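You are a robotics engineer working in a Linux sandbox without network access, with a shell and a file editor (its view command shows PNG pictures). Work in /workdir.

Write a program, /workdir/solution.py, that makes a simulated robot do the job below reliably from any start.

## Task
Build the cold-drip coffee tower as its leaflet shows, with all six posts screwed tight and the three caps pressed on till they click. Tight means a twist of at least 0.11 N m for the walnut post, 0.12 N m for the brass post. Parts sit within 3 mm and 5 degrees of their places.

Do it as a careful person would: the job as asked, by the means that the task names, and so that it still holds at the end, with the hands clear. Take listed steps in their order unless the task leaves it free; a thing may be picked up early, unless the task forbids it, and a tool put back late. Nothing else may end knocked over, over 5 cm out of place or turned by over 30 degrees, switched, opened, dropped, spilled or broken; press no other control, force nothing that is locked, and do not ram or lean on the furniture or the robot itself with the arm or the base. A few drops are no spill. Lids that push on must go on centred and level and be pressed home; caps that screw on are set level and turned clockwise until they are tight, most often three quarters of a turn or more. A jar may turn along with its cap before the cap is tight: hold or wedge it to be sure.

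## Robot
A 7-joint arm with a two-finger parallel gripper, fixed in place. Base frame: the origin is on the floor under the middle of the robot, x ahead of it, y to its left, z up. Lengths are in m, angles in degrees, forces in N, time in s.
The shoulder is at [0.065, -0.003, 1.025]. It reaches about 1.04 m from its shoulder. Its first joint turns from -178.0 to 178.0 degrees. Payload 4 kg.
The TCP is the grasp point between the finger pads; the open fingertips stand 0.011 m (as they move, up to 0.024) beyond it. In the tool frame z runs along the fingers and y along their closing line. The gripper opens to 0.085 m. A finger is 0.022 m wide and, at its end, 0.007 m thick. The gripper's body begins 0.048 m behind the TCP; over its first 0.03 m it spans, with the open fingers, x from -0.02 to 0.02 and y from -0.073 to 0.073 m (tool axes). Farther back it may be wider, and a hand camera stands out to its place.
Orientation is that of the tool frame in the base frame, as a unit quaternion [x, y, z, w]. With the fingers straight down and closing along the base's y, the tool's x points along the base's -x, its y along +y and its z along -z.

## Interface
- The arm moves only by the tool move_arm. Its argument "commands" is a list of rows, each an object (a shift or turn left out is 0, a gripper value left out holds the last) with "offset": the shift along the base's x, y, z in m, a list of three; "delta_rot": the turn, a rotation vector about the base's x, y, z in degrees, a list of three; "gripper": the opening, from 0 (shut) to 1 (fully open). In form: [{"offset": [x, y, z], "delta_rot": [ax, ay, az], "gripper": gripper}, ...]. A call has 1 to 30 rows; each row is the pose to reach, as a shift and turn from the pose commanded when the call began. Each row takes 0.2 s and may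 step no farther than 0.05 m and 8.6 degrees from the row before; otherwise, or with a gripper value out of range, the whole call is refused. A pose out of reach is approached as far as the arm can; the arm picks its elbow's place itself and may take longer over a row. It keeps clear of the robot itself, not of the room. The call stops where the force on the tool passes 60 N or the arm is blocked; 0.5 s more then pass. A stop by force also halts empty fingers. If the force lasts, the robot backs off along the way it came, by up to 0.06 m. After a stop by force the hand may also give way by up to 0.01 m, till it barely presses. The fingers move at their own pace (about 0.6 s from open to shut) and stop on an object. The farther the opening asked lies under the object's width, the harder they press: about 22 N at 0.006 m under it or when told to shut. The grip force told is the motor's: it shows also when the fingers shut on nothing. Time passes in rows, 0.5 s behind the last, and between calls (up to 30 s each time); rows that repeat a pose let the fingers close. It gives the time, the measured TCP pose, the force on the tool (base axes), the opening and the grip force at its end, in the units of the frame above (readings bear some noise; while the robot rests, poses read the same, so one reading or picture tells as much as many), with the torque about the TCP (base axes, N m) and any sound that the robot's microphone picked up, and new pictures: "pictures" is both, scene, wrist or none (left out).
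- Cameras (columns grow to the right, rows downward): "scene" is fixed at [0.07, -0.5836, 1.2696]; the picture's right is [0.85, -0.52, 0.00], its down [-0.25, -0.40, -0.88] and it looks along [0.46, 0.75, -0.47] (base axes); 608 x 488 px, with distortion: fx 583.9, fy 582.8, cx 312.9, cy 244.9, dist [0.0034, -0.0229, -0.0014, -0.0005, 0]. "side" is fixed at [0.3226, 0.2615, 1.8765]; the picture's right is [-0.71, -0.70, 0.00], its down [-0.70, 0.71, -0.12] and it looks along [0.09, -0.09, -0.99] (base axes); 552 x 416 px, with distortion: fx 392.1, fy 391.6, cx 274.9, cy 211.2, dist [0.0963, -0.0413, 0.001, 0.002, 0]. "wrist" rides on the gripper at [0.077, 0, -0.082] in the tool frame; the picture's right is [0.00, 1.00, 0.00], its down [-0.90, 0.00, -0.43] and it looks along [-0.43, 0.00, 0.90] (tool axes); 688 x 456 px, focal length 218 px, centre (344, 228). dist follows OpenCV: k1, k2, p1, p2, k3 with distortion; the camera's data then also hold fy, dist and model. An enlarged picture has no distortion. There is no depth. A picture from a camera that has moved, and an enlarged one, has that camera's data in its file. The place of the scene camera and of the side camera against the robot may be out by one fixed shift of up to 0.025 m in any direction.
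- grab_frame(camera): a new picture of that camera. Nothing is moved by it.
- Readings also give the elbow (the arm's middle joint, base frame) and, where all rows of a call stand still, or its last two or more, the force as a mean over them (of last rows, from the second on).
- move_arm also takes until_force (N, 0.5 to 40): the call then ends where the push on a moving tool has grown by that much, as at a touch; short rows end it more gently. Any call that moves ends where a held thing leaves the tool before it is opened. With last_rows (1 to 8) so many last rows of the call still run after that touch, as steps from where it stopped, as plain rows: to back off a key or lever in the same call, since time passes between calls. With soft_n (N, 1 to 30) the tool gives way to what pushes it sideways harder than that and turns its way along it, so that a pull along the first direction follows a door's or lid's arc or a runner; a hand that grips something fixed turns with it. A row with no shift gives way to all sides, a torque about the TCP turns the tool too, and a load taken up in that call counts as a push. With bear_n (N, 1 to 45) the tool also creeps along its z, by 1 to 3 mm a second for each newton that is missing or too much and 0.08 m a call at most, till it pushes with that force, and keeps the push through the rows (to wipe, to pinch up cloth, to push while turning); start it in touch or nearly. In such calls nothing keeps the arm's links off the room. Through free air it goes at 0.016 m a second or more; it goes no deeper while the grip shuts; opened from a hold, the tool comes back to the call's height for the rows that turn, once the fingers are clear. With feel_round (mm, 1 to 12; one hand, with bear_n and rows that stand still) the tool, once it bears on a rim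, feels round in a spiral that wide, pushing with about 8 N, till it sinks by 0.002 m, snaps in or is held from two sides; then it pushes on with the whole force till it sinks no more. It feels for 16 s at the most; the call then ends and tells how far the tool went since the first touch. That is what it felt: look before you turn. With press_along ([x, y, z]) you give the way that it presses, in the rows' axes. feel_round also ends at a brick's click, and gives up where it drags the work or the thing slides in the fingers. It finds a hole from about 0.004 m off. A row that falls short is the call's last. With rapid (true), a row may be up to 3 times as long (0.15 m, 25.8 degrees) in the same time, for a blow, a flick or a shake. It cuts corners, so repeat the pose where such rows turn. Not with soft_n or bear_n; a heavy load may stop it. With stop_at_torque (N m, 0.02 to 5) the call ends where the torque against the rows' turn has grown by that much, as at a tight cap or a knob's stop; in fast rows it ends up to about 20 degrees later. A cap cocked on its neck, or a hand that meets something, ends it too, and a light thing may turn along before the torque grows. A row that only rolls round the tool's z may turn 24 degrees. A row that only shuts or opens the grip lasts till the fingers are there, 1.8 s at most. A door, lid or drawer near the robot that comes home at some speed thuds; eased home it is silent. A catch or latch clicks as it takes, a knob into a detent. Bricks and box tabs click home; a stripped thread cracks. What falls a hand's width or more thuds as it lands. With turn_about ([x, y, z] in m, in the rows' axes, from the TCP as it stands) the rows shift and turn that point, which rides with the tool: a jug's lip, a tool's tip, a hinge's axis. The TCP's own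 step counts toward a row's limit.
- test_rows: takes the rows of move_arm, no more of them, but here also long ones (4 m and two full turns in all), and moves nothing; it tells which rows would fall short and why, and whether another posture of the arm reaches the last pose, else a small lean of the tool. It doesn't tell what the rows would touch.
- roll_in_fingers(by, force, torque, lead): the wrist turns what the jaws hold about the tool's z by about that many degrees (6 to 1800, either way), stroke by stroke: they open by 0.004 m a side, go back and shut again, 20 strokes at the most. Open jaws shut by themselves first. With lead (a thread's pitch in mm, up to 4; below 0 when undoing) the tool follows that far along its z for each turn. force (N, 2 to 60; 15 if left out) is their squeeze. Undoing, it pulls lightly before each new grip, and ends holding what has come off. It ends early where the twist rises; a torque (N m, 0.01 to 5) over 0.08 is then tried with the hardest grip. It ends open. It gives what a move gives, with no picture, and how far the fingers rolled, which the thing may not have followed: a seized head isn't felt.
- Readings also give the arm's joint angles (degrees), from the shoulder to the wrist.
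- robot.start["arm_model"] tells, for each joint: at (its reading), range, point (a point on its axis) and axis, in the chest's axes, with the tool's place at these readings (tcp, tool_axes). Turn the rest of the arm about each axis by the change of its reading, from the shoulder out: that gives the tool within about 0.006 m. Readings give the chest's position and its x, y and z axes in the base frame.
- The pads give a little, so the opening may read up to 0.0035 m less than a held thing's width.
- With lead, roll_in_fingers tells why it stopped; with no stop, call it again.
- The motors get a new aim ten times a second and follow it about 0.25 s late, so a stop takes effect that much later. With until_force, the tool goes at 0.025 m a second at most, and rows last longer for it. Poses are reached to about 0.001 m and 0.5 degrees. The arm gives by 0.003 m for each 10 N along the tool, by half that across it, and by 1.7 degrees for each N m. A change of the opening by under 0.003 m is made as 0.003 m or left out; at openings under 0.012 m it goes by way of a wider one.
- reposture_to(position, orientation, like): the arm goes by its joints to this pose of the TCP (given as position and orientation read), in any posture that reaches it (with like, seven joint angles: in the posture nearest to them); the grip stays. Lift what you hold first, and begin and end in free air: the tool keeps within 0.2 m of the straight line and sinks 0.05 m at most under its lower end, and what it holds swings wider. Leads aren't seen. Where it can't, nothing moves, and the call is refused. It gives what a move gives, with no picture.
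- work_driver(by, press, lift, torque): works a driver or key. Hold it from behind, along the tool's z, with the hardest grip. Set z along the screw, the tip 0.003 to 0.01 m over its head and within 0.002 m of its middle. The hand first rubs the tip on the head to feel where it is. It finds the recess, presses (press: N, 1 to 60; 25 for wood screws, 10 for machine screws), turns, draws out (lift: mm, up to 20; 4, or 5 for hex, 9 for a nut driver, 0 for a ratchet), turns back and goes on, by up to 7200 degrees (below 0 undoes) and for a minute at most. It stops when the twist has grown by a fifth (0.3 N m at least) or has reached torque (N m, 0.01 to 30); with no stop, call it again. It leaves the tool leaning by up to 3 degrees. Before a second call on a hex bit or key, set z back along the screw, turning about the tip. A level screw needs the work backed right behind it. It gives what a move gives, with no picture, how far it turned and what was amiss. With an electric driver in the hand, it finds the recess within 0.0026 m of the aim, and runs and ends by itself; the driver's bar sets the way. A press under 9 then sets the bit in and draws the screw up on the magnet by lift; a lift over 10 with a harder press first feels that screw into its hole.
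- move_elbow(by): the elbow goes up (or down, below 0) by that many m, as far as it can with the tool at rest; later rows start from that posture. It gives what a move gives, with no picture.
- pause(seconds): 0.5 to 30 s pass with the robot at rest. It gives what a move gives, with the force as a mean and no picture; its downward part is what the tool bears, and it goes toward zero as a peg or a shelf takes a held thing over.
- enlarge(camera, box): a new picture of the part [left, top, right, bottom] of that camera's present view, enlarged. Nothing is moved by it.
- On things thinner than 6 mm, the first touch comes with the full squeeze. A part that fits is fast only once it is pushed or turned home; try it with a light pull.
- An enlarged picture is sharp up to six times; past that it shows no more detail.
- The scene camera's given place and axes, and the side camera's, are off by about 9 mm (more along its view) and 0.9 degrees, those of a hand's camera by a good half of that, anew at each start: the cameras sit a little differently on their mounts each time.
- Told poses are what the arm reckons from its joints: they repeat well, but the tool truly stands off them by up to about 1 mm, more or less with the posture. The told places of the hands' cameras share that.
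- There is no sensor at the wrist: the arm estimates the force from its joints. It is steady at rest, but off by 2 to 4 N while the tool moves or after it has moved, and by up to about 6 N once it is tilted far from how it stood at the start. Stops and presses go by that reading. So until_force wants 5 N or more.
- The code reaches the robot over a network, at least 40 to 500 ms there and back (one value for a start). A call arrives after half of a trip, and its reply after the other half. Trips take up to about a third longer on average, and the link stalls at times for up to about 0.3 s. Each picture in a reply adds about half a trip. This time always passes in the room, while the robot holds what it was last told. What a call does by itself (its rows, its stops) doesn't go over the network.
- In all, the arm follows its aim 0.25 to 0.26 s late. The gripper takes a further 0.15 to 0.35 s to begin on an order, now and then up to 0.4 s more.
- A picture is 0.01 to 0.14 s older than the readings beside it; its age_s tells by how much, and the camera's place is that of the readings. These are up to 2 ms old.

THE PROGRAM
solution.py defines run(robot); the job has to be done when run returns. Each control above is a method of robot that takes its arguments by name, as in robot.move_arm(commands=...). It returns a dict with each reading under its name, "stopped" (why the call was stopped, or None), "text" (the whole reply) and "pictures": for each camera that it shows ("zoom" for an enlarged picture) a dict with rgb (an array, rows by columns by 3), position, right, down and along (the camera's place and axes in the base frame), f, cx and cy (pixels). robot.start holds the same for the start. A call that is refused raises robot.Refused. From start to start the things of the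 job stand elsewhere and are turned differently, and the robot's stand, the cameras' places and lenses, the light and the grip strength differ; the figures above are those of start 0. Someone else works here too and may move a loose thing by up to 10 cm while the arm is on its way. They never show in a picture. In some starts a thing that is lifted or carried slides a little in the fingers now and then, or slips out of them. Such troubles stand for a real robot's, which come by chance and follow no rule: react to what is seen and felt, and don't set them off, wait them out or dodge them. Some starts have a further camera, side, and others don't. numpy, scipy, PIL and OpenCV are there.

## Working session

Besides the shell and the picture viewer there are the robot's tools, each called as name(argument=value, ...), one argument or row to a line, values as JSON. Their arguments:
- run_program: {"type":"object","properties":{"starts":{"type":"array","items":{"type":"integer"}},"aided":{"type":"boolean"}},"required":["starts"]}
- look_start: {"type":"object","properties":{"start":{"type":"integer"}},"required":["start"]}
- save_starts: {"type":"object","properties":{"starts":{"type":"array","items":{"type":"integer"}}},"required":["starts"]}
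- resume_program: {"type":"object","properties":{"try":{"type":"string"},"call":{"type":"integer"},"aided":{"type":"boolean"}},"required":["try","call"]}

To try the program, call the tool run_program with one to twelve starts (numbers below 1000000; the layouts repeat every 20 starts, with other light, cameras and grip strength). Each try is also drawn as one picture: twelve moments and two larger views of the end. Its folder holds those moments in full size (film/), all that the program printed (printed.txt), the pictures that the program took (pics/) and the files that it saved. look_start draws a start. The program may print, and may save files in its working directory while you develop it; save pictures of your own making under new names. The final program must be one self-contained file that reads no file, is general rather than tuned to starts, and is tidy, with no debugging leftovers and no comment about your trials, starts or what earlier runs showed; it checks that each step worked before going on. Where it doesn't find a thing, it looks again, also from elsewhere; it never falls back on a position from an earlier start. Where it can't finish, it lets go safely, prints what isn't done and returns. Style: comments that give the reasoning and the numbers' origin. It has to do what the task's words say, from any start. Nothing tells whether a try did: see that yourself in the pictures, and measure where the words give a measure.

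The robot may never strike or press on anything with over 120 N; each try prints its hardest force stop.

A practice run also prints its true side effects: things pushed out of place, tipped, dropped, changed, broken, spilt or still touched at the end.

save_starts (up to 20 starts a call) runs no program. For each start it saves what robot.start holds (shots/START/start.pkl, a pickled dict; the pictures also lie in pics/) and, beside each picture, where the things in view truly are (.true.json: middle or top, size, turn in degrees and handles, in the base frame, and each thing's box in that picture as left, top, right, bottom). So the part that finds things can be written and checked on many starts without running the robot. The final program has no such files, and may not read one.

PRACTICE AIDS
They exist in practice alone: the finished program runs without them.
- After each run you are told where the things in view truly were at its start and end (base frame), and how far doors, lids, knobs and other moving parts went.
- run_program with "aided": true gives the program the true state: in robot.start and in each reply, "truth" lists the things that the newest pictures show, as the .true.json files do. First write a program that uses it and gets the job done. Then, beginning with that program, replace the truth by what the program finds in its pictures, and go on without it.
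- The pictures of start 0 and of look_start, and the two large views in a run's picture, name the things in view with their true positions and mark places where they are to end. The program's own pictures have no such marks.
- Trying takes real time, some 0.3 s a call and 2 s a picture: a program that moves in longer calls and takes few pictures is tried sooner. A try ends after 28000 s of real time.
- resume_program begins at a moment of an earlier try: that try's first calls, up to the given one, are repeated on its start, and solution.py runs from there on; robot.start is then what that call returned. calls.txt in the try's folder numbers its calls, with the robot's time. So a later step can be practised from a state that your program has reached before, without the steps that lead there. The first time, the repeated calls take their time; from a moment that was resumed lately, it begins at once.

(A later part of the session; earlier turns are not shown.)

run_program(
  starts=[100,103,104,105,107,109,110,113,114,117,118,119],
)

```text
start 100: the program ran to its end; ended at 1692 s after 381 calls; force stops 0; side effects: none; picture: runs/016_start100/film.png
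truly, at the start (base frame, m): tower base middle [0.52, 0.2, 0.767], turned -90.0 degrees; ring shelf middle [0.468, 0.01, 0.771], turned -90.0 degrees; ring shelf middle [0.64, 0.01, 0.771], turned -90.0 degrees; blue-banded beaker middle [0.521, 0.634, 0.785], turned 168.0 degrees; beaker lid middle [0.44, -0.113, 0.766], turned -90.0 degrees; steel filter cup middle [0.585, 0.345, 0.793], turned -90.0 degrees; drip screen middle [0.53, -0.113, 0.799], turned -90.0 degrees; amber water jar middle [0.585, 0.42, 0.805], turned -90.0 degrees; jar lid middle [0.397, -0.201, 0.766], turned -18.0 degrees; walnut post middle [0.415, 0.515, 0.823], turned -90.0 degrees; brass post middle [0.48, 0.515, 0.819], turned -90.0 degrees; post cap middle [0.672, 0.278, 0.76], turned -72.0 degrees; walnut post middle [0.415, 0.455, 0.823], turned -90.0 degrees; brass post middle [0.48, 0.455, 0.819], turned -90.0 degrees; post cap middle [0.505, 0.356, 0.768], turned -28.0 degrees; walnut post middle [0.415, 0.395, 0.823], turned -90.0 degrees
truly, at the end (base frame, m): tower base middle [0.52, 0.191, 0.767], turned -90.0 degrees; ring shelf middle [0.521, 0.192, 0.885], turned -90.0 degrees; ring shelf middle [0.521, 0.191, 1.0], turned -90.0 degrees; blue-banded beaker middle [0.521, 0.19, 0.807], turned 151.0 degrees; beaker lid middle [0.521, 0.191, 0.843], turned -15.0 degrees; steel filter cup middle [0.521, 0.192, 0.899], turned -120.0 degrees; drip screen middle [0.52, 0.192, 0.91], turned -46.0 degrees; amber water jar middle [0.522, 0.191, 1.012], turned -120.0 degrees; jar lid middle [0.522, 0.191, 1.069], turned 28.0 degrees; walnut post middle [0.489, 0.138, 0.837], turned -117.0 degrees; brass post middle [0.489, 0.138, 0.951], turned -139.0 degrees; post cap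 middle [0.489, 0.138, 1.016], turned -88.0 degrees; walnut post middle [0.49, 0.244, 0.837], turned -98.0 degrees; brass post middle [0.49, 0.244, 0.951], turned -115.0 degrees; post cap middle [0.49, 0.244, 1.016], turned 1.0 degrees; walnut post middle [0.581, 0.191, 0.837], turned -117.0 degrees
Step 1 of 17 is done: beaker.
Step 2 of 17 is done: beaker lid.
Step 3 of 17 is done: walnut post.
Step 4 of 17 is done: walnut post.
Step 5 of 17 is done: walnut post.
Step 6 of 17 is done: shelf.
Step 7 of 17 is done: filter cup.
Step 8 of 17 is done: drip screen.
Step 9 of 17 is done: brass post.
Step 10 of 17 is done: brass post.
  the tower is not where it was seen
Step 11 of 17 is done: brass post.
Step 12 of 17 is done: shelf.
Step 13 of 17 is done: cap.
Step 14 of 17 is done: cap.
Step 15 of 17 is done: cap.
Step 16 of 17 is done: jar.
Step 17 of 17 is done: jar lid.
The tower is built.

start 103: the program ran to its end; ended at 1702 s after 385 calls; force stops 0; side effects: none; picture: runs/016_start103/film.png
truly, at the start (base frame, m): tower base middle [0.62, 0.2, 0.767], turned -90.0 degrees; ring shelf middle [0.568, 0.01, 0.771], turned -90.0 degrees; ring shelf middle [0.74, 0.01, 0.771], turned -90.0 degrees; blue-banded beaker middle [0.685, 0.505, 0.793], turned -90.0 degrees; beaker lid middle [0.54, -0.113, 0.766], turned -90.0 degrees; steel filter cup middle [0.685, 0.345, 0.793], turned -90.0 degrees; drip screen middle [0.63, -0.113, 0.799], turned -90.0 degrees; amber water jar middle [0.685, 0.42, 0.805], turned -90.0 degrees; jar lid middle [0.725, -0.113, 0.774], turned -90.0 degrees; walnut post middle [0.515, 0.515, 0.823], turned -90.0 degrees; brass post middle [0.58, 0.515, 0.819], turned -90.0 degrees; post cap middle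 [0.491, 0.315, 0.768], turned 106.0 degrees; walnut post middle [0.515, 0.455, 0.823], turned -90.0 degrees; brass post middle [0.58, 0.455, 0.819], turned -90.0 degrees; post cap middle [0.569, 0.327, 0.768], turned 119.0 degrees; walnut post middle [0.515, 0.395, 0.823], turned -90.0 degrees
truly, at the end (base frame, m): tower base middle [0.62, 0.199, 0.767], turned -90.0 degrees; ring shelf middle [0.62, 0.2, 0.885], turned -91.0 degrees; ring shelf middle [0.62, 0.199, 1.0], turned -91.0 degrees; blue-banded beaker middle [0.62, 0.199, 0.807], turned -135.0 degrees; beaker lid middle [0.622, 0.199, 0.843], turned -105.0 degrees; steel filter cup middle [0.619, 0.2, 0.899], turned -136.0 degrees; drip screen middle [0.619, 0.199, 0.91], turned -61.0 degrees; amber water jar middle [0.621, 0.199, 1.012], turned -105.0 degrees; jar lid middle [0.622, 0.199, 1.069], turned -60.0 degrees; walnut post middle [0.589, 0.147, 0.837], turned -113.0 degrees; brass post middle [0.589, 0.147, 0.951], turned -134.0 degrees; post cap middle [0.681, 0.199, 1.017], turned 91.0 degrees; walnut post middle [0.59, 0.252, 0.837], turned -99.0 degrees; brass post middle [0.59, 0.252, 0.951], turned -113.0 degrees; post cap middle [0.59, 0.252, 1.016], turned 44.0 degrees; walnut post middle [0.681, 0.199, 0.837], turned -113.0 degrees
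Step 1 of 17 is done: beaker.
Step 2 of 17 is done: beaker lid.
Step 3 of 17 is done: walnut post.
Step 4 of 17 is done: walnut post.
Step 5 of 17 is done: walnut post.
Step 6 of 17 is done: shelf.
Step 7 of 17 is done: filter cup.
Step 8 of 17 is done: drip screen.
Step 9 of 17 is done: brass post.
Step 10 of 17 is done: brass post.
Step 11 of 17 is done: brass post.
Step 12 of 17 is done: shelf.
Step 13 of 17 is done: cap.
Step 14 of 17 is done: cap.
  the tower is not where it was seen
Step 15 of 17 is done: cap.
Step 16 of 17 is done: jar.
Step 17 of 17 is done: jar lid.
The tower is built.

start 104: the program ran to its end; ended at 1678 s after 348 calls; force stops 0; side effects: none; picture: runs/016_start104/film.png
truly, at the start (base frame, m): tower base middle [0.52, 0.1, 0.767], turned -90.0 degrees; ring shelf middle [0.468, -0.09, 0.771], turned -90.0 degrees; ring shelf middle [0.64, -0.09, 0.771], turned -90.0 degrees; blue-banded beaker middle [0.387, 0.497, 0.785], turned -25.0 degrees; beaker lid middle [0.44, -0.213, 0.766], turned -90.0 degrees; steel filter cup middle [0.585, 0.245, 0.793], turned -90.0 degrees; drip screen middle [0.53, -0.213, 0.799], turned -90.0 degrees; amber water jar middle [0.585, 0.32, 0.805], turned -90.0 degrees; jar lid middle [0.715, -0.21, 0.774], turned 87.0 degrees; walnut post middle [0.415, 0.415, 0.823], turned -90.0 degrees; brass post middle [0.48, 0.415, 0.819], turned -90.0 degrees; post cap middle [0.372, 0.075, 0.76], turned -171.0 degrees; walnut post middle [0.415, 0.355, 0.823], turned -90.0 degrees; brass post middle [0.48, 0.355, 0.819], turned -90.0 degrees; post cap middle [0.465, 0.24, 0.768], turned 0.0 degrees; walnut post middle [0.415, 0.295, 0.823], turned -90.0 degrees
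truly, at the end (base frame, m): tower base middle [0.52, 0.1, 0.767], turned -90.0 degrees; ring shelf middle [0.52, 0.1, 0.885], turned -90.0 degrees; ring shelf middle [0.52, 0.1, 1.0], turned -89.0 degrees; blue-banded beaker middle [0.521, 0.1, 0.807], turned -69.0 degrees; beaker lid middle [0.521, 0.1, 0.843], turned -30.0 degrees; steel filter cup middle [0.521, 0.101, 0.899], turned -135.0 degrees; drip screen middle [0.52, 0.102, 0.91], turned -44.0 degrees; amber water jar middle [0.521, 0.1, 1.012], turned -104.0 degrees; jar lid middle [0.521, 0.1, 1.069], turned 118.0 degrees; walnut post middle [0.489, 0.047, 0.837], turned -113.0 degrees; brass post middle [0.49, 0.047, 0.951], turned -155.0 degrees; post cap middle [0.581, 0.1, 1.016], turned 39.0 degrees; walnut post middle [0.489, 0.153, 0.837], turned -143.0 degrees; brass post middle [0.489, 0.153, 0.951], turned -132.0 degrees; post cap middle [0.489, 0.153, 1.016], turned -60.0 degrees; walnut post middle [0.581, 0.1, 0.837], turned -113.0 degrees
Step 1 of 17 is done: beaker.
Step 2 of 17 is done: beaker lid.
Step 3 of 17 is done: walnut post.
Step 4 of 17 is done: walnut post.
Step 5 of 17 is done: walnut post.
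Step 6 of 17 is done: shelf.
Step 7 of 17 is done: filter cup.
Step 8 of 17 is done: drip screen.
Step 9 of 17 is done: brass post.
Step 10 of 17 is done: brass post.
Step 11 of 17 is done: brass post.
Step 12 of 17 is done: shelf.
Step 13 of 17 is done: cap.
Step 14 of 17 is done: cap.
Step 15 of 17 is done: cap.
Step 16 of 17 is done: jar.
Step 17 of 17 is done: jar lid.
The tower is built.

start 105: the program ran to its end; ended at 1597 s after 342 calls; force stops 0; side effects: none; picture: runs/016_start105/film.png
truly, at the start (base frame, m): tower base middle [0.62, 0.1, 0.767], turned -90.0 degrees; ring shelf middle [0.568, -0.09, 0.771], turned -90.0 degrees; ring shelf middle [0.74, -0.09, 0.771], turned -90.0 degrees; blue-banded beaker middle [0.685, 0.405, 0.793], turned -90.0 degrees; beaker lid middle [0.54, -0.213, 0.766], turned -90.0 degrees; steel filter cup middle [0.685, 0.245, 0.793], turned -90.0 degrees; drip screen middle [0.63, -0.213, 0.799], turned -90.0 degrees; amber water jar middle [0.685, 0.32, 0.805], turned -90.0 degrees; jar lid middle [0.725, -0.213, 0.774], turned -90.0 degrees; walnut post middle [0.515, 0.415, 0.823], turned -90.0 degrees; brass post middle [0.58, 0.415, 0.819], turned -90.0 degrees; post cap middle [0.558, 0.212, 0.768], turned 123.0 degrees; walnut post middle [0.515, 0.355, 0.823], turned -90.0 degrees; brass post middle [0.58, 0.355, 0.819], turned -90.0 degrees; post cap middle [0.619, 0.279, 0.768], turned -166.0 degrees; walnut post middle [0.515, 0.295, 0.823], turned -90.0 degrees
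truly, at the end (base frame, m): tower base middle [0.62, 0.1, 0.767], turned -90.0 degrees; ring shelf middle [0.621, 0.1, 0.885], turned -90.0 degrees; ring shelf middle [0.62, 0.099, 1.0], turned -89.0 degrees; blue-banded beaker middle [0.62, 0.1, 0.807], turned -135.0 degrees; beaker lid middle [0.621, 0.1, 0.843], turned -30.0 degrees; steel filter cup middle [0.622, 0.1, 0.899], turned -135.0 degrees; drip screen middle [0.621, 0.1, 0.91], turned -60.0 degrees; amber water jar middle [0.621, 0.099, 1.012], turned -104.0 degrees; jar lid middle [0.622, 0.1, 1.069], turned -60.0 degrees; walnut post middle [0.59, 0.046, 0.837], turned -117.0 degrees; brass post middle [0.59, 0.046, 0.951], turned -152.0 degrees; post cap middle [0.681, 0.1, 1.016], turned 93.0 degrees; walnut post middle [0.589, 0.152, 0.837], turned -143.0 degrees; brass post middle [0.589, 0.152, 0.951], turned -128.0 degrees; post cap middle [0.59, 0.046, 1.016], turned 179.0 degrees; walnut post middle [0.681, 0.1, 0.837], turned -114.0 degrees
Step 1 of 17 is done: beaker.
Step 2 of 17 is done: beaker lid.
Step 3 of 17 is done: walnut post.
Step 4 of 17 is done: walnut post.
Step 5 of 17 is done: walnut post.
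Step 6 of 17 is done: shelf.
Step 7 of 17 is done: filter cup.
Step 8 of 17 is done: drip screen.
Step 9 of 17 is done: brass post.
Step 10 of 17 is done: brass post.
Step 11 of 17 is done: brass post.
Step 12 of 17 is done: shelf.
Step 13 of 17 is done: cap.
Step 14 of 17 is done: cap.
Step 15 of 17 is done: cap.
Step 16 of 17 is done: jar.
Step 17 of 17 is done: jar lid.
The tower is built.

start 107: the program ran to its end; ended at 1810 s after 407 calls; force stops 0; side effects: none; picture: runs/016_start107/film.png
truly, at the start (base frame, m): tower base middle [0.62, 0.1, 0.767], turned -90.0 degrees; ring shelf middle [0.568, -0.09, 0.771], turned -90.0 degrees; ring shelf middle [0.74, -0.09, 0.771], turned -90.0 degrees; blue-banded beaker middle [0.684, 0.491, 0.785], turned 114.0 degrees; beaker lid middle [0.54, -0.213, 0.766], turned -90.0 degrees; steel filter cup middle [0.685, 0.245, 0.793], turned -90.0 degrees; drip screen middle [0.63, -0.213, 0.799], turned -90.0 degrees; amber water jar middle [0.685, 0.32, 0.805], turned -90.0 degrees; jar lid middle [0.725, -0.213, 0.774], turned -90.0 degrees; walnut post middle [0.515, 0.415, 0.823], turned -90.0 degrees; brass post middle [0.58, 0.415, 0.819], turned -90.0 degrees; post cap middle [0.784, 0.339, 0.76], turned -151.0 degrees; walnut post middle [0.515, 0.355, 0.823], turned -90.0 degrees; brass post middle [0.58, 0.355, 0.819], turned -90.0 degrees; post cap middle [0.58, 0.262, 0.768], turned 164.0 degrees; walnut post middle [0.515, 0.295, 0.823], turned -90.0 degrees
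truly, at the end (base frame, m): tower base middle [0.62, 0.1, 0.767], turned -90.0 degrees; ring shelf middle [0.621, 0.1, 0.885], turned -90.0 degrees; ring shelf middle [0.62, 0.1, 1.0], turned -90.0 degrees; blue-banded beaker middle [0.621, 0.099, 0.807], turned 84.0 degrees; beaker lid middle [0.621, 0.1, 0.843], turned -15.0 degrees; steel filter cup middle [0.622, 0.099, 0.899], turned -135.0 degrees; drip screen middle [0.621, 0.099, 0.91], turned -62.0 degrees; amber water jar middle [0.621, 0.1, 1.012], turned -104.0 degrees; jar lid middle [0.621, 0.1, 1.069], turned -60.0 degrees; walnut post middle [0.59, 0.047, 0.837], turned -113.0 degrees; brass post middle [0.59, 0.047, 0.951], turned -151.0 degrees; post cap middle [0.59, 0.047, 1.016], turned 149.0 degrees; walnut post middle [0.589, 0.152, 0.837], turned -144.0 degrees; brass post middle [0.589, 0.152, 0.951], turned -133.0 degrees; post cap middle [0.681, 0.1, 1.016], turned -166.0 degrees; walnut post middle [0.681, 0.1, 0.837], turned -114.0 degrees
  the beaker is not where it was seen
Step 1 of 17 is done: beaker.
Step 2 of 17 is done: beaker lid.
Step 3 of 17 is done: walnut post.
Step 4 of 17 is done: walnut post.
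Step 5 of 17 is done: walnut post.
Step 6 of 17 is done: shelf.
Step 7 of 17 is done: filter cup.
Step 8 of 17 is done: drip screen.
Step 9 of 17 is done: brass post.
Step 10 of 17 is done: brass post.
Step 11 of 17 is done: brass post.
  the part slipped out of the fingers
Step 12 of 17 is done: shelf.
Step 13 of 17 is done: cap.
Step 14 of 17 is done: cap.
Step 15 of 17 is done: cap.
Step 16 of 17 is done: jar.
Step 17 of 17 is done: jar lid.
The tower is built.

start 109: the program ran to its end; ended at 1538 s after 344 calls; force stops 0; side effects: none; picture: runs/016_start109/film.png
truly, at the start (base frame, m): tower base middle [0.57, 0.15, 0.767], turned -90.0 degrees; ring shelf middle [0.518, -0.04, 0.771], turned -90.0 degrees; ring shelf middle [0.69, -0.04, 0.771], turned -90.0 degrees; blue-banded beaker middle [0.777, 0.245, 0.785], turned 178.0 degrees; beaker lid middle [0.49, -0.163, 0.766], turned -90.0 degrees; steel filter cup middle [0.643, 0.291, 0.793], turned -90.0 degrees; drip screen middle [0.58, -0.163, 0.799], turned -90.0 degrees; amber water jar middle [0.643, 0.366, 0.805], turned -90.0 degrees; jar lid middle [0.675, -0.163, 0.774], turned -90.0 degrees; walnut post middle [0.473, 0.461, 0.823], turned -90.0 degrees; brass post middle [0.538, 0.461, 0.819], turned -90.0 degrees; post cap middle [0.438, 0.094, 0.76], turned 54.0 degrees; walnut post middle [0.473, 0.401, 0.823], turned -90.0 degrees; brass post middle [0.538, 0.401, 0.819], turned -90.0 degrees; post cap middle [0.523, 0.286, 0.768], turned 0.0 degrees; walnut post middle [0.473, 0.341, 0.823], turned -90.0 degrees
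truly, at the end (base frame, m): tower base middle [0.57, 0.15, 0.767], turned -90.0 degrees; ring shelf middle [0.57, 0.15, 0.885], turned -90.0 degrees; ring shelf middle [0.571, 0.149, 1.0], turned -90.0 degrees; blue-banded beaker middle [0.571, 0.15, 0.807], turned 179.0 degrees; beaker lid middle [0.571, 0.149, 0.843], turned -30.0 degrees; steel filter cup middle [0.57, 0.15, 0.899], turned -135.0 degrees; drip screen middle [0.57, 0.15, 0.91], turned -60.0 degrees; amber water jar middle [0.572, 0.149, 1.012], turned -105.0 degrees; jar lid middle [0.573, 0.149, 1.069], turned -60.0 degrees; walnut post middle [0.54, 0.097, 0.837], turned -113.0 degrees; brass post middle [0.54, 0.097, 0.951], turned -137.0 degrees; post cap middle [0.631, 0.15, 1.016], turned -171.0 degrees; walnut post middle [0.54, 0.203, 0.837], turned -146.0 degrees; brass post middle [0.54, 0.203, 0.951], turned -120.0 degrees; post cap middle [0.54, 0.203, 1.016], turned -46.0 degrees; walnut post middle [0.631, 0.15, 0.837], turned -102.0 degrees
Step 1 of 17 is done: beaker.
Step 2 of 17 is done: beaker lid.
Step 3 of 17 is done: walnut post.
Step 4 of 17 is done: walnut post.
Step 5 of 17 is done: walnut post.
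Step 6 of 17 is done: shelf.
Step 7 of 17 is done: filter cup.
Step 8 of 17 is done: drip screen.
Step 9 of 17 is done: brass post.
Step 10 of 17 is done: brass post.
Step 11 of 17 is done: brass post.
Step 12 of 17 is done: shelf.
Step 13 of 17 is done: cap.
Step 14 of 17 is done: cap.
Step 15 of 17 is done: cap.
Step 16 of 17 is done: jar.
Step 17 of 17 is done: jar lid.
The tower is built.

start 110: the program ran to its end; ended at 1788 s after 413 calls; force stops 0; side effects: none; picture: runs/016_start110/film.png
truly, at the start (base frame, m): tower base middle [0.62, 0.1, 0.767], turned -90.0 degrees; ring shelf middle [0.568, -0.09, 0.771], turned -90.0 degrees; ring shelf middle [0.74, -0.09, 0.771], turned -90.0 degrees; blue-banded beaker middle [0.838, 0.413, 0.785], turned -169.0 degrees; beaker lid middle [0.54, -0.213, 0.766], turned -90.0 degrees; steel filter cup middle [0.685, 0.245, 0.793], turned -90.0 degrees; drip screen middle [0.63, -0.213, 0.799], turned -90.0 degrees; amber water jar middle [0.685, 0.32, 0.805], turned -90.0 degrees; jar lid middle [0.725, -0.213, 0.774], turned -90.0 degrees; walnut post middle [0.515, 0.415, 0.823], turned -90.0 degrees; brass post middle [0.58, 0.415, 0.819], turned -90.0 degrees; post cap middle [0.74, 0.068, 0.76], turned 144.0 degrees; walnut post middle [0.515, 0.355, 0.823], turned -90.0 degrees; brass post middle [0.58, 0.355, 0.819], turned -90.0 degrees; post cap middle [0.565, 0.24, 0.768], turned 0.0 degrees; walnut post middle [0.515, 0.295, 0.823], turned -90.0 degrees
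truly, at the end (base frame, m): tower base middle [0.62, 0.1, 0.767], turned -90.0 degrees; ring shelf middle [0.619, 0.099, 0.885], turned -90.0 degrees; ring shelf middle [0.62, 0.099, 1.0], turned -90.0 degrees; blue-banded beaker middle [0.62, 0.099, 0.807], turned -138.0 degrees; beaker lid middle [0.621, 0.1, 0.843], turned -29.0 degrees; steel filter cup middle [0.62, 0.1, 0.899], turned -134.0 degrees; drip screen middle [0.619, 0.1, 0.91], turned -59.0 degrees; amber water jar middle [0.621, 0.099, 1.012], turned -104.0 degrees; jar lid middle [0.62, 0.099, 1.069], turned -61.0 degrees; walnut post middle [0.589, 0.047, 0.837], turned -38.0 degrees; brass post middle [0.589, 0.047, 0.951], turned -152.0 degrees; post cap middle [0.589, 0.152, 1.016], turned 153.0 degrees; walnut post middle [0.589, 0.152, 0.837], turned -144.0 degrees; brass post middle [0.589, 0.152, 0.951], turned -128.0 degrees; post cap middle [0.681, 0.1, 1.016], turned -60.0 degrees; walnut post middle [0.681, 0.1, 0.837], turned -113.0 degrees
Step 1 of 17 is done: beaker.
Step 2 of 17 is done: beaker lid.
Step 3 of 17 is done: walnut post.
Step 4 of 17 is done: walnut post.
  the part slipped out of the fingers
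Step 5 of 17 is done: walnut post.
Step 6 of 17 is done: shelf.
Step 7 of 17 is done: filter cup.
Step 8 of 17 is done: drip screen.
Step 9 of 17 is done: brass post.
Step 10 of 17 is done: brass post.
Step 11 of 17 is done: brass post.
Step 12 of 17 is done: shelf.
Step 13 of 17 is done: cap.
Step 14 of 17 is done: cap.
Step 15 of 17 is done: cap.
Step 16 of 17 is done: jar.
Step 17 of 17 is done: jar lid.
The tower is built.

start 113: the program ran to its end; ended at 1611 s after 345 calls; force stops 0; side effects: none; picture: runs/016_start113/film.png
truly, at the start (base frame, m): tower base middle [0.52, 0.25, 0.767], turned -90.0 degrees; ring shelf middle [0.468, 0.06, 0.771], turned -90.0 degrees; ring shelf middle [0.64, 0.06, 0.771], turned -90.0 degrees; blue-banded beaker middle [0.618, 0.661, 0.785], turned -57.0 degrees; beaker lid middle [0.44, -0.063, 0.766], turned -90.0 degrees; steel filter cup middle [0.585, 0.395, 0.793], turned -90.0 degrees; drip screen middle [0.53, -0.063, 0.799], turned -90.0 degrees; amber water jar middle [0.585, 0.47, 0.805], turned -90.0 degrees; jar lid middle [0.401, -0.152, 0.766], turned -114.0 degrees; walnut post middle [0.415, 0.565, 0.823], turned -90.0 degrees; brass post middle [0.48, 0.565, 0.819], turned -90.0 degrees; post cap middle [0.688, 0.258, 0.76], turned -9.0 degrees; walnut post middle [0.415, 0.505, 0.823], turned -90.0 degrees; brass post middle [0.48, 0.505, 0.819], turned -90.0 degrees; post cap middle [0.465, 0.39, 0.768], turned 0.0 degrees; walnut post middle [0.415, 0.445, 0.823], turned -90.0 degrees
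truly, at the end (base frame, m): tower base middle [0.52, 0.25, 0.767], turned -90.0 degrees; ring shelf middle [0.521, 0.249, 0.885], turned 30.0 degrees; ring shelf middle [0.521, 0.25, 1.0], turned -89.0 degrees; blue-banded beaker middle [0.521, 0.25, 0.807], turned -147.0 degrees; beaker lid middle [0.522, 0.249, 0.843], turned -90.0 degrees; steel filter cup middle [0.522, 0.25, 0.899], turned -120.0 degrees; drip screen middle [0.521, 0.25, 0.91], turned -45.0 degrees; amber water jar middle [0.521, 0.249, 1.012], turned -104.0 degrees; jar lid middle [0.521, 0.25, 1.069], turned -52.0 degrees; walnut post middle [0.49, 0.197, 0.837], turned -104.0 degrees; brass post middle [0.49, 0.197, 0.951], turned -142.0 degrees; post cap middle [0.49, 0.197, 1.016], turned 5.0 degrees; walnut post middle [0.49, 0.303, 0.837], turned -115.0 degrees; brass post middle [0.49, 0.303, 0.951], turned -120.0 degrees; post cap middle [0.581, 0.25, 1.016], turned -45.0 degrees; walnut post middle [0.581, 0.25, 0.837], turned -99.0 degrees
Step 1 of 17 is done: beaker.
Step 2 of 17 is done: beaker lid.
Step 3 of 17 is done: walnut post.
Step 4 of 17 is done: walnut post.
Step 5 of 17 is done: walnut post.
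Step 6 of 17 is done: shelf.
Step 7 of 17 is done: filter cup.
Step 8 of 17 is done: drip screen.
Step 9 of 17 is done: brass post.
Step 10 of 17 is done: brass post.
Step 11 of 17 is done: brass post.
Step 12 of 17 is done: shelf.
Step 13 of 17 is done: cap.
Step 14 of 17 is done: cap.
Step 15 of 17 is done: cap.
Step 16 of 17 is done: jar.
Step 17 of 17 is done: jar lid.
The tower is built.

start 114: the program ran to its end; ended at 1550 s after 338 calls; force stops 0; side effects: none; picture: runs/016_start114/film.png
truly, at the start (base frame, m): tower base middle [0.52, 0.3, 0.767], turned -90.0 degrees; ring shelf middle [0.468, 0.11, 0.771], turned -90.0 degrees; ring shelf middle [0.64, 0.11, 0.771], turned -90.0 degrees; blue-banded beaker middle [0.585, 0.605, 0.793], turned -90.0 degrees; beaker lid middle [0.44, -0.013, 0.766], turned -90.0 degrees; steel filter cup middle [0.585, 0.445, 0.793], turned -90.0 degrees; drip screen middle [0.53, -0.013, 0.799], turned -90.0 degrees; amber water jar middle [0.585, 0.52, 0.805], turned -90.0 degrees; jar lid middle [0.478, -0.093, 0.766], turned -92.0 degrees; walnut post middle [0.415, 0.615, 0.823], turned -90.0 degrees; brass post middle [0.48, 0.615, 0.819], turned -90.0 degrees; post cap middle [0.398, 0.365, 0.76], turned 49.0 degrees; walnut post middle [0.415, 0.555, 0.823], turned -90.0 degrees; brass post middle [0.48, 0.555, 0.819], turned -90.0 degrees; post cap middle [0.465, 0.44, 0.768], turned 0.0 degrees; walnut post middle [0.415, 0.495, 0.823], turned -90.0 degrees
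truly, at the end (base frame, m): tower base middle [0.52, 0.3, 0.767], turned -90.0 degrees; ring shelf middle [0.519, 0.3, 0.885], turned -90.0 degrees; ring shelf middle [0.52, 0.3, 1.0], turned -90.0 degrees; blue-banded beaker middle [0.521, 0.3, 0.807], turned -135.0 degrees; beaker lid middle [0.521, 0.3, 0.843], turned -86.0 degrees; steel filter cup middle [0.519, 0.301, 0.899], turned -121.0 degrees; drip screen middle [0.519, 0.301, 0.91], turned -46.0 degrees; amber water jar middle [0.521, 0.301, 1.012], turned -105.0 degrees; jar lid middle [0.521, 0.3, 1.069], turned -47.0 degrees; walnut post middle [0.489, 0.247, 0.837], turned -116.0 degrees; brass post middle [0.489, 0.247, 0.951], turned -138.0 degrees; post cap middle [0.581, 0.299, 1.016], turned -42.0 degrees; walnut post middle [0.49, 0.353, 0.837], turned -56.0 degrees; brass post middle [0.49, 0.353, 0.951], turned -122.0 degrees; post cap middle [0.49, 0.353, 1.016], turned -30.0 degrees; walnut post middle [0.581, 0.299, 0.837], turned -98.0 degrees
Step 1 of 17 is done: beaker.
Step 2 of 17 is done: beaker lid.
Step 3 of 17 is done: walnut post.
Step 4 of 17 is done: walnut post.
Step 5 of 17 is done: walnut post.
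Step 6 of 17 is done: shelf.
Step 7 of 17 is done: filter cup.
Step 8 of 17 is done: drip screen.
Step 9 of 17 is done: brass post.
Step 10 of 17 is done: brass post.
Step 11 of 17 is done: brass post.
Step 12 of 17 is done: shelf.
Step 13 of 17 is done: cap.
Step 14 of 17 is done: cap.
Step 15 of 17 is done: cap.
Step 16 of 17 is done: jar.
Step 17 of 17 is done: jar lid.
The tower is built.

start 117: the program ran to its end; ended at 1761 s after 382 calls; force stops 0; side effects: none; picture: runs/016_start117/film.png
truly, at the start (base frame, m): tower base middle [0.62, 0.15, 0.767], turned -90.0 degrees; ring shelf middle [0.568, -0.04, 0.771], turned -90.0 degrees; ring shelf middle [0.74, -0.04, 0.771], turned -90.0 degrees; blue-banded beaker middle [0.619, 0.554, 0.785], turned -3.0 degrees; beaker lid middle [0.54, -0.163, 0.766], turned -90.0 degrees; steel filter cup middle [0.685, 0.295, 0.793], turned -90.0 degrees; drip screen middle [0.63, -0.163, 0.799], turned -90.0 degrees; amber water jar middle [0.685, 0.37, 0.805], turned -90.0 degrees; jar lid middle [0.509, -0.253, 0.766], turned 75.0 degrees; walnut post middle [0.515, 0.465, 0.823], turned -90.0 degrees; brass post middle [0.58, 0.465, 0.819], turned -90.0 degrees; post cap middle [0.504, 0.085, 0.76], turned 10.0 degrees; walnut post middle [0.515, 0.405, 0.823], turned -90.0 degrees; brass post middle [0.58, 0.405, 0.819], turned -90.0 degrees; post cap middle [0.565, 0.29, 0.768], turned 0.0 degrees; walnut post middle [0.515, 0.345, 0.823], turned -90.0 degrees
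truly, at the end (base frame, m): tower base middle [0.621, 0.147, 0.767], turned -89.0 degrees; ring shelf middle [0.62, 0.147, 0.885], turned -89.0 degrees; ring shelf middle [0.621, 0.148, 1.0], turned -89.0 degrees; blue-banded beaker middle [0.621, 0.147, 0.807], turned -16.0 degrees; beaker lid middle [0.622, 0.147, 0.843], turned -29.0 degrees; steel filter cup middle [0.621, 0.147, 0.899], turned -134.0 degrees; drip screen middle [0.62, 0.147, 0.91], turned -59.0 degrees; amber water jar middle [0.62, 0.149, 1.012], turned -105.0 degrees; jar lid middle [0.62, 0.148, 1.069], turned 120.0 degrees; walnut post middle [0.591, 0.094, 0.837], turned -113.0 degrees; brass post middle [0.591, 0.094, 0.951], turned -136.0 degrees; post cap middle [0.682, 0.148, 1.016], turned 42.0 degrees; walnut post middle [0.589, 0.199, 0.837], turned -145.0 degrees; brass post middle [0.589, 0.199, 0.951], turned -129.0 degrees; post cap middle [0.589, 0.199, 1.016], turned -59.0 degrees; walnut post middle [0.682, 0.148, 0.837], turned -110.0 degrees
Step 1 of 17 is done: beaker.
Step 2 of 17 is done: beaker lid.
Step 3 of 17 is done: walnut post.
Step 4 of 17 is done: walnut post.
Step 5 of 17 is done: walnut post.
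Step 6 of 17 is done: shelf.
Step 7 of 17 is done: filter cup.
Step 8 of 17 is done: drip screen.
Step 9 of 17 is done: brass post.
Step 10 of 17 is done: brass post.
Step 11 of 17 is done: brass post.
  the arm fell short of its aim
Step 12 of 17 is done: shelf.
Step 13 of 17 is done: cap.
Step 14 of 17 is done: cap.
Step 15 of 17 is done: cap.
Step 16 of 17 is done: jar.
Step 17 of 17 is done: jar lid.
The tower is built.

start 118: the program ran to its end; ended at 1783 s after 405 calls; force stops 0; side effects: none; picture: runs/016_start118/film.png
truly, at the start (base frame, m): tower base middle [0.52, 0.15, 0.767], turned -90.0 degrees; ring shelf middle [0.468, -0.04, 0.771], turned -90.0 degrees; ring shelf middle [0.64, -0.04, 0.771], turned -90.0 degrees; blue-banded beaker middle [0.634, 0.576, 0.785], turned -140.0 degrees; beaker lid middle [0.44, -0.163, 0.766], turned -90.0 degrees; steel filter cup middle [0.585, 0.295, 0.793], turned -90.0 degrees; drip screen middle [0.53, -0.163, 0.799], turned -90.0 degrees; amber water jar middle [0.585, 0.37, 0.805], turned -90.0 degrees; jar lid middle [0.625, -0.163, 0.774], turned -90.0 degrees; walnut post middle [0.415, 0.465, 0.823], turned -90.0 degrees; brass post middle [0.48, 0.465, 0.819], turned -90.0 degrees; post cap middle [0.7, 0.327, 0.76], turned 90.0 degrees; walnut post middle [0.415, 0.405, 0.823], turned -90.0 degrees; brass post middle [0.48, 0.405, 0.819], turned -90.0 degrees; post cap middle [0.465, 0.29, 0.768], turned 0.0 degrees; walnut post middle [0.415, 0.345, 0.823], turned -90.0 degrees
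truly, at the end (base frame, m): tower base middle [0.526, 0.145, 0.767], turned -87.0 degrees; ring shelf middle [0.526, 0.145, 0.885], turned -87.0 degrees; ring shelf middle [0.527, 0.144, 1.0], turned -87.0 degrees; blue-banded beaker middle [0.526, 0.144, 0.807], turned -167.0 degrees; beaker lid middle [0.527, 0.144, 0.843], turned -27.0 degrees; steel filter cup middle [0.526, 0.145, 0.899], turned -132.0 degrees; drip screen middle [0.526, 0.144, 0.91], turned -57.0 degrees; amber water jar middle [0.528, 0.145, 1.012], turned -102.0 degrees; jar lid middle [0.527, 0.145, 1.069], turned -57.0 degrees; walnut post middle [0.498, 0.09, 0.837], turned -110.0 degrees; brass post middle [0.498, 0.09, 0.951], turned -137.0 degrees; post cap middle [0.498, 0.09, 1.016], turned 78.0 degrees; walnut post middle [0.493, 0.196, 0.837], turned -142.0 degrees; brass post middle [0.493, 0.196, 0.951], turned -118.0 degrees; post cap middle [0.587, 0.148, 1.016], turned -45.0 degrees; walnut post middle [0.587, 0.148, 0.837], turned -109.0 degrees
  the beaker is not where it was seen
Step 1 of 17 is done: beaker.
Step 2 of 17 is done: beaker lid.
Step 3 of 17 is done: walnut post.
Step 4 of 17 is done: walnut post.
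Step 5 of 17 is done: walnut post.
Step 6 of 17 is done: shelf.
Step 7 of 17 is done: filter cup.
Step 8 of 17 is done: drip screen.
Step 9 of 17 is done: brass post.
Step 10 of 17 is done: brass post.
Step 11 of 17 is done: brass post.
Step 12 of 17 is done: shelf.
  the tower is not where it was seen
Step 13 of 17 is done: cap.
Step 14 of 17 is done: cap.
Step 15 of 17 is done: cap.
Step 16 of 17 is done: jar.
Step 17 of 17 is done: jar lid.
The tower is built.

start 119: the program ran to its end; ended at 1881 s after 398 calls; force stops 0; side effects: none; picture: runs/016_start119/film.png
truly, at the start (base frame, m): tower base middle [0.57, 0.1, 0.767], turned -90.0 degrees; ring shelf middle [0.518, -0.09, 0.771], turned -90.0 degrees; ring shelf middle [0.69, -0.09, 0.771], turned -90.0 degrees; blue-banded beaker middle [0.722, 0.37, 0.788], turned 155.0 degrees; beaker lid middle [0.49, -0.213, 0.766], turned -90.0 degrees; steel filter cup middle [0.635, 0.245, 0.793], turned -90.0 degrees; drip screen middle [0.58, -0.213, 0.799], turned -90.0 degrees; amber water jar middle [0.635, 0.32, 0.805], turned -90.0 degrees; jar lid middle [0.675, -0.213, 0.774], turned -90.0 degrees; walnut post middle [0.465, 0.415, 0.823], turned -90.0 degrees; brass post middle [0.53, 0.415, 0.819], turned -90.0 degrees; post cap middle [0.75, 0.164, 0.76], turned 162.0 degrees; walnut post middle [0.465, 0.355, 0.823], turned -90.0 degrees; brass post middle [0.53, 0.355, 0.819], turned -90.0 degrees; post cap middle [0.515, 0.24, 0.768], turned 0.0 degrees; walnut post middle [0.465, 0.295, 0.823], turned -90.0 degrees
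truly, at the end (base frame, m): tower base middle [0.57, 0.099, 0.767], turned -90.0 degrees; ring shelf middle [0.57, 0.099, 0.885], turned -90.0 degrees; ring shelf middle [0.571, 0.099, 1.0], turned -90.0 degrees; blue-banded beaker middle [0.571, 0.099, 0.807], turned 140.0 degrees; beaker lid middle [0.571, 0.099, 0.843], turned -31.0 degrees; steel filter cup middle [0.57, 0.099, 0.899], turned -135.0 degrees; drip screen middle [0.569, 0.099, 0.91], turned -60.0 degrees; amber water jar middle [0.571, 0.099, 1.012], turned -105.0 degrees; jar lid middle [0.572, 0.099, 1.069], turned -63.0 degrees; walnut post middle [0.54, 0.046, 0.837], turned -112.0 degrees; brass post middle [0.54, 0.046, 0.951], turned -151.0 degrees; post cap middle [0.54, 0.046, 1.016], turned 148.0 degrees; walnut post middle [0.54, 0.152, 0.837], turned -144.0 degrees; brass post middle [0.54, 0.152, 0.951], turned -131.0 degrees; post cap middle [0.631, 0.099, 1.016], turned -105.0 degrees; walnut post middle [0.631, 0.099, 0.837], turned -116.0 degrees
Step 1 of 17 is done: beaker.
Step 2 of 17 is done: beaker lid.
Step 3 of 17 is done: walnut post.
Step 4 of 17 is done: walnut post.
Step 5 of 17 is done: walnut post.
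Step 6 of 17 is done: shelf.
Step 7 of 17 is done: filter cup.
Step 8 of 17 is done: drip screen.
Step 9 of 17 is done: brass post.
Step 10 of 17 is done: brass post.
Step 11 of 17 is done: brass post.
Step 12 of 17 is done: shelf.
Step 13 of 17 is done: cap.
Step 14 of 17 is done: cap.
  the tower is not where it was seen
Step 15 of 17 is done: cap.
Step 16 of 17 is done: jar.
Step 17 of 17 is done: jar lid.
The tower is built.
```

```bash
cd /workdir/runs; ls 016_start100; head -c 1500 016_start100/calls.txt; for s in 100 103 104 105 107 109 110 113 114 117 118 119; do echo $s $(grep -c "torque asked" 016_start$s/calls.txt) $(grep -c -i "snap" 016_start$s/calls.txt) $(grep -c -i "thud" 016_start$s/calls.txt); done
```

```text
calls.txt
film
film.png
pics
printed.txt
solution.py
1 1.9 s move_arm
2 9.9 s reposture_to
3 11.7 s move_arm
4 11.8 s enlarge
5 14.6 s move_arm
6 14.7 s enlarge
7 17.7 s move_arm
8 17.9 s enlarge
9 20.9 s move_arm
10 21.1 s enlarge
11 23.4 s move_arm
12 23.6 s enlarge
13 26.6 s move_arm
14 26.7 s enlarge
15 29.7 s move_arm
16 29.9 s enlarge
17 32.8 s move_arm
18 33.0 s enlarge
19 36.0 s move_arm
20 36.1 s enlarge
21 65.9 s move_arm
22 67.2 s move_arm
23 67.4 s enlarge
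24 71.9 s move_arm
25 72.1 s enlarge
26 76.0 s move_arm
27 76.2 s enlarge
28 78.3 s move_elbow
29 82.6 s move_arm
30 82.8 s enlarge
31 119.5 s move_arm
32 124.2 s move_arm
33 124.4 s enlarge
34 129.0 s move_arm
35 129.2 s enlarge
36 147.2 s move_arm
37 147.3 s enlarge
38 150.8 s move_arm
39 152.1 s move_arm
40 153.5 s move_arm
41 163.3 s move_arm
42 165.0 s move_arm
43 165.2 s enlarge
44 168.2 s move_arm
45 168.4 s enlarge
46 172.8 s move_arm
47 174.1 s move_arm
48 175.4 s move_arm
49 175.5 s enlarge
50 177.7 s move_elbow
51 179.1 s move_elbow
52 183.2 s move_arm
53 183.4 s enlarge
54 188.0 s move_arm
55 188.2 s enlarge
56 204.2 s move_arm
57 204.3 s enlarge
58 207.2 s move_arm
59 209.6 s move_arm
60 211.0 s move_arm
61 217.4 s move_arm
62 217.6 s enlarge
63 220.4 s move_arm
64 220.5 s enlarge
65 225.3 s move_arm
66 226.6 s move_arm
67 227.9 s move_arm
68 228.0 s enlarge
69 245.5 s move_arm
70 245.6 s enlarge
71 250.0 s move_arm
72 251.4 s move_arm
73 252.9 s move_arm
74 259.7 s move_arm
75 259.8 s enlarge
76 262.2 s move_arm
77 262.4 s enlarge
78 266.8 s move_arm100 0 0 0
103 0 0 0
104 0 0 0
105 0 0 0
107 0 0 0
109 0 0 0
110 0 0 0
113 0 0 0
114 0 0 0
117 0 0 0
118 0 0 0
119 0 0 0
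```

View /workdir/runs/016_start100/film.png

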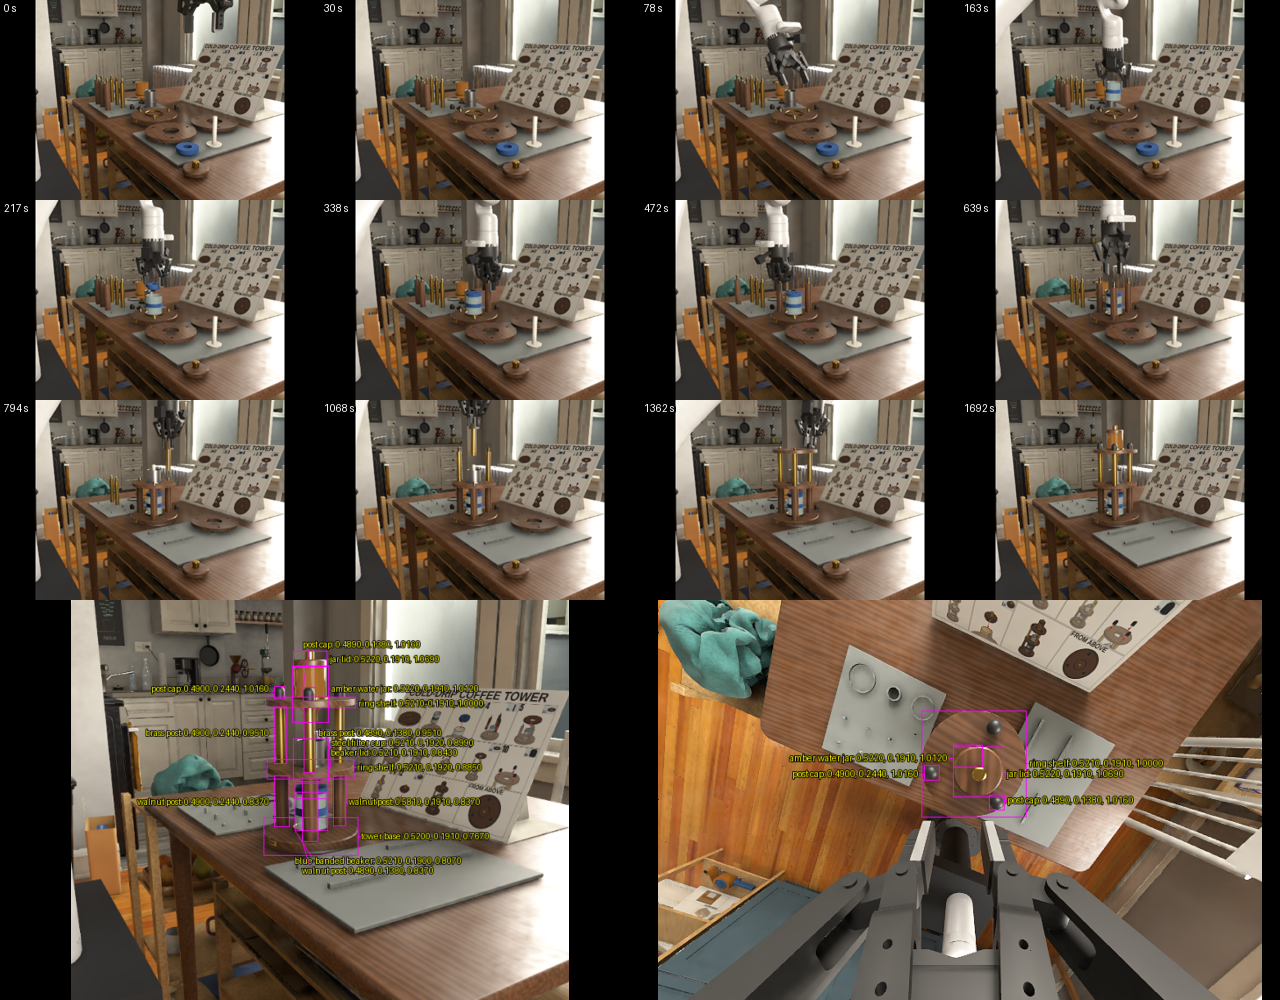

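```bash
cd /workdir/runs; for s in 100 117 118 103 119; do echo == $s; grep -n "reposture" 016_start$s/calls.txt | tr '\n' ';'; echo; done; echo; awk '$1>=185 && $1<=250' 016_start100/calls.txt | tr '\n' ';'; ls 016_start100/pics | head -8; ls 016_start100/pics | wc -l; cat 016_start100/pics/$(ls 016_start100/pics | grep json | sed -n 30p); ls 016_start100/film
```

```text
== 100
2:2 9.9 s reposture_to;232:232 1102.6 s reposture_to;
== 117
2:2 9.6 s reposture_to;251:251 1284.9 s reposture_to;
== 118
2:2 10.0 s reposture_to;40:40 153.8 s reposture_to;303:303 1394.8 s reposture_to;
== 103
2:2 10.2 s reposture_to;310:310 1453.2 s reposture_to;
== 119
2:2 10.8 s reposture_to;322:322 1603.7 s reposture_to;

185 810.8 s move_arm;186 872.5 s roll_in_fingers;187 898.4 s roll_in_fingers;188 899.7 s move_arm;189 901.2 s move_arm;190 915.6 s move_arm;191 916.5 s move_arm;192 916.7 s enlarge;193 920.8 s move_arm;194 922.0 s move_arm;195 923.5 s move_arm;196 929.4 s move_arm;197 929.6 s enlarge;198 931.8 s move_arm;199 931.9 s enlarge;200 935.9 s move_arm;201 937.2 s move_arm;202 938.7 s move_arm;203 938.8 s enlarge;204 941.5 s move_arm;205 945.0 s move_arm;206 1008.4 s roll_in_fingers;207 1034.1 s roll_in_fingers;208 1035.4 s move_arm;209 1036.9 s move_arm;210 1044.7 s move_elbow;211 1051.2 s move_arm;212 1051.4 s enlarge;213 1055.3 s move_arm;214 1056.8 s move_arm;215 1058.3 s move_arm;216 1067.8 s move_arm;217 1069.7 s move_arm;218 1069.9 s enlarge;219 1072.2 s move_arm;220 1072.3 s enlarge;221 1075.7 s move_arm;222 1076.8 s move_arm;223 1077.0 s enlarge;224 1079.3 s move_arm;225 1079.5 s enlarge;226 1082.6 s move_arm;227 1093.8 s move_arm;228 1096.4 s move_arm;229 1097.7 s move_arm;230 1097.8 s enlarge;231 1100.3 s move_arm;232 1102.6 s reposture_to;233 1104.2 s move_arm;234 1104.4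 s enlarge;235 1107.1 s move_arm;236 1107.3 s enlarge;237 1110.2 s move_arm;238 1110.4 s enlarge;239 1113.4 s move_arm;240 1113.6 s enlarge;241 1116.0 s move_arm;242 1116.1 s enlarge;243 1119.1 s move_arm;244 1119.3 s enlarge;245 1122.3 s move_arm;246 1122.5 s enlarge;247 1125.5 s move_arm;248 1125.6 s enlarge;249 1128.6 s move_arm;250 1128.8 s enlarge;000_scene.json
000_scene.png
000_side.json
000_side.png
000_wrist.json
000_wrist.png
005_zoom.json
005_zoom.png
228
{"position": [0.6553, 0.2213, 0.9896], "right": [0.2628, -0.9648, 0.0049], "down": [-0.8703, -0.2348, 0.4327], "along": [-0.4165, -0.118, -0.9015], "f": 411.0, "cx": 347.8, "cy": 116.8, "age_s": 0.03}00_0s.png
01_30s.png
02_78s.png
03_163s.png
04_217s.png
05_338s.png
06_472s.png
07_639s.png
08_794s.png
09_1068s.png
10_1362s.png
11_1692s.png
```

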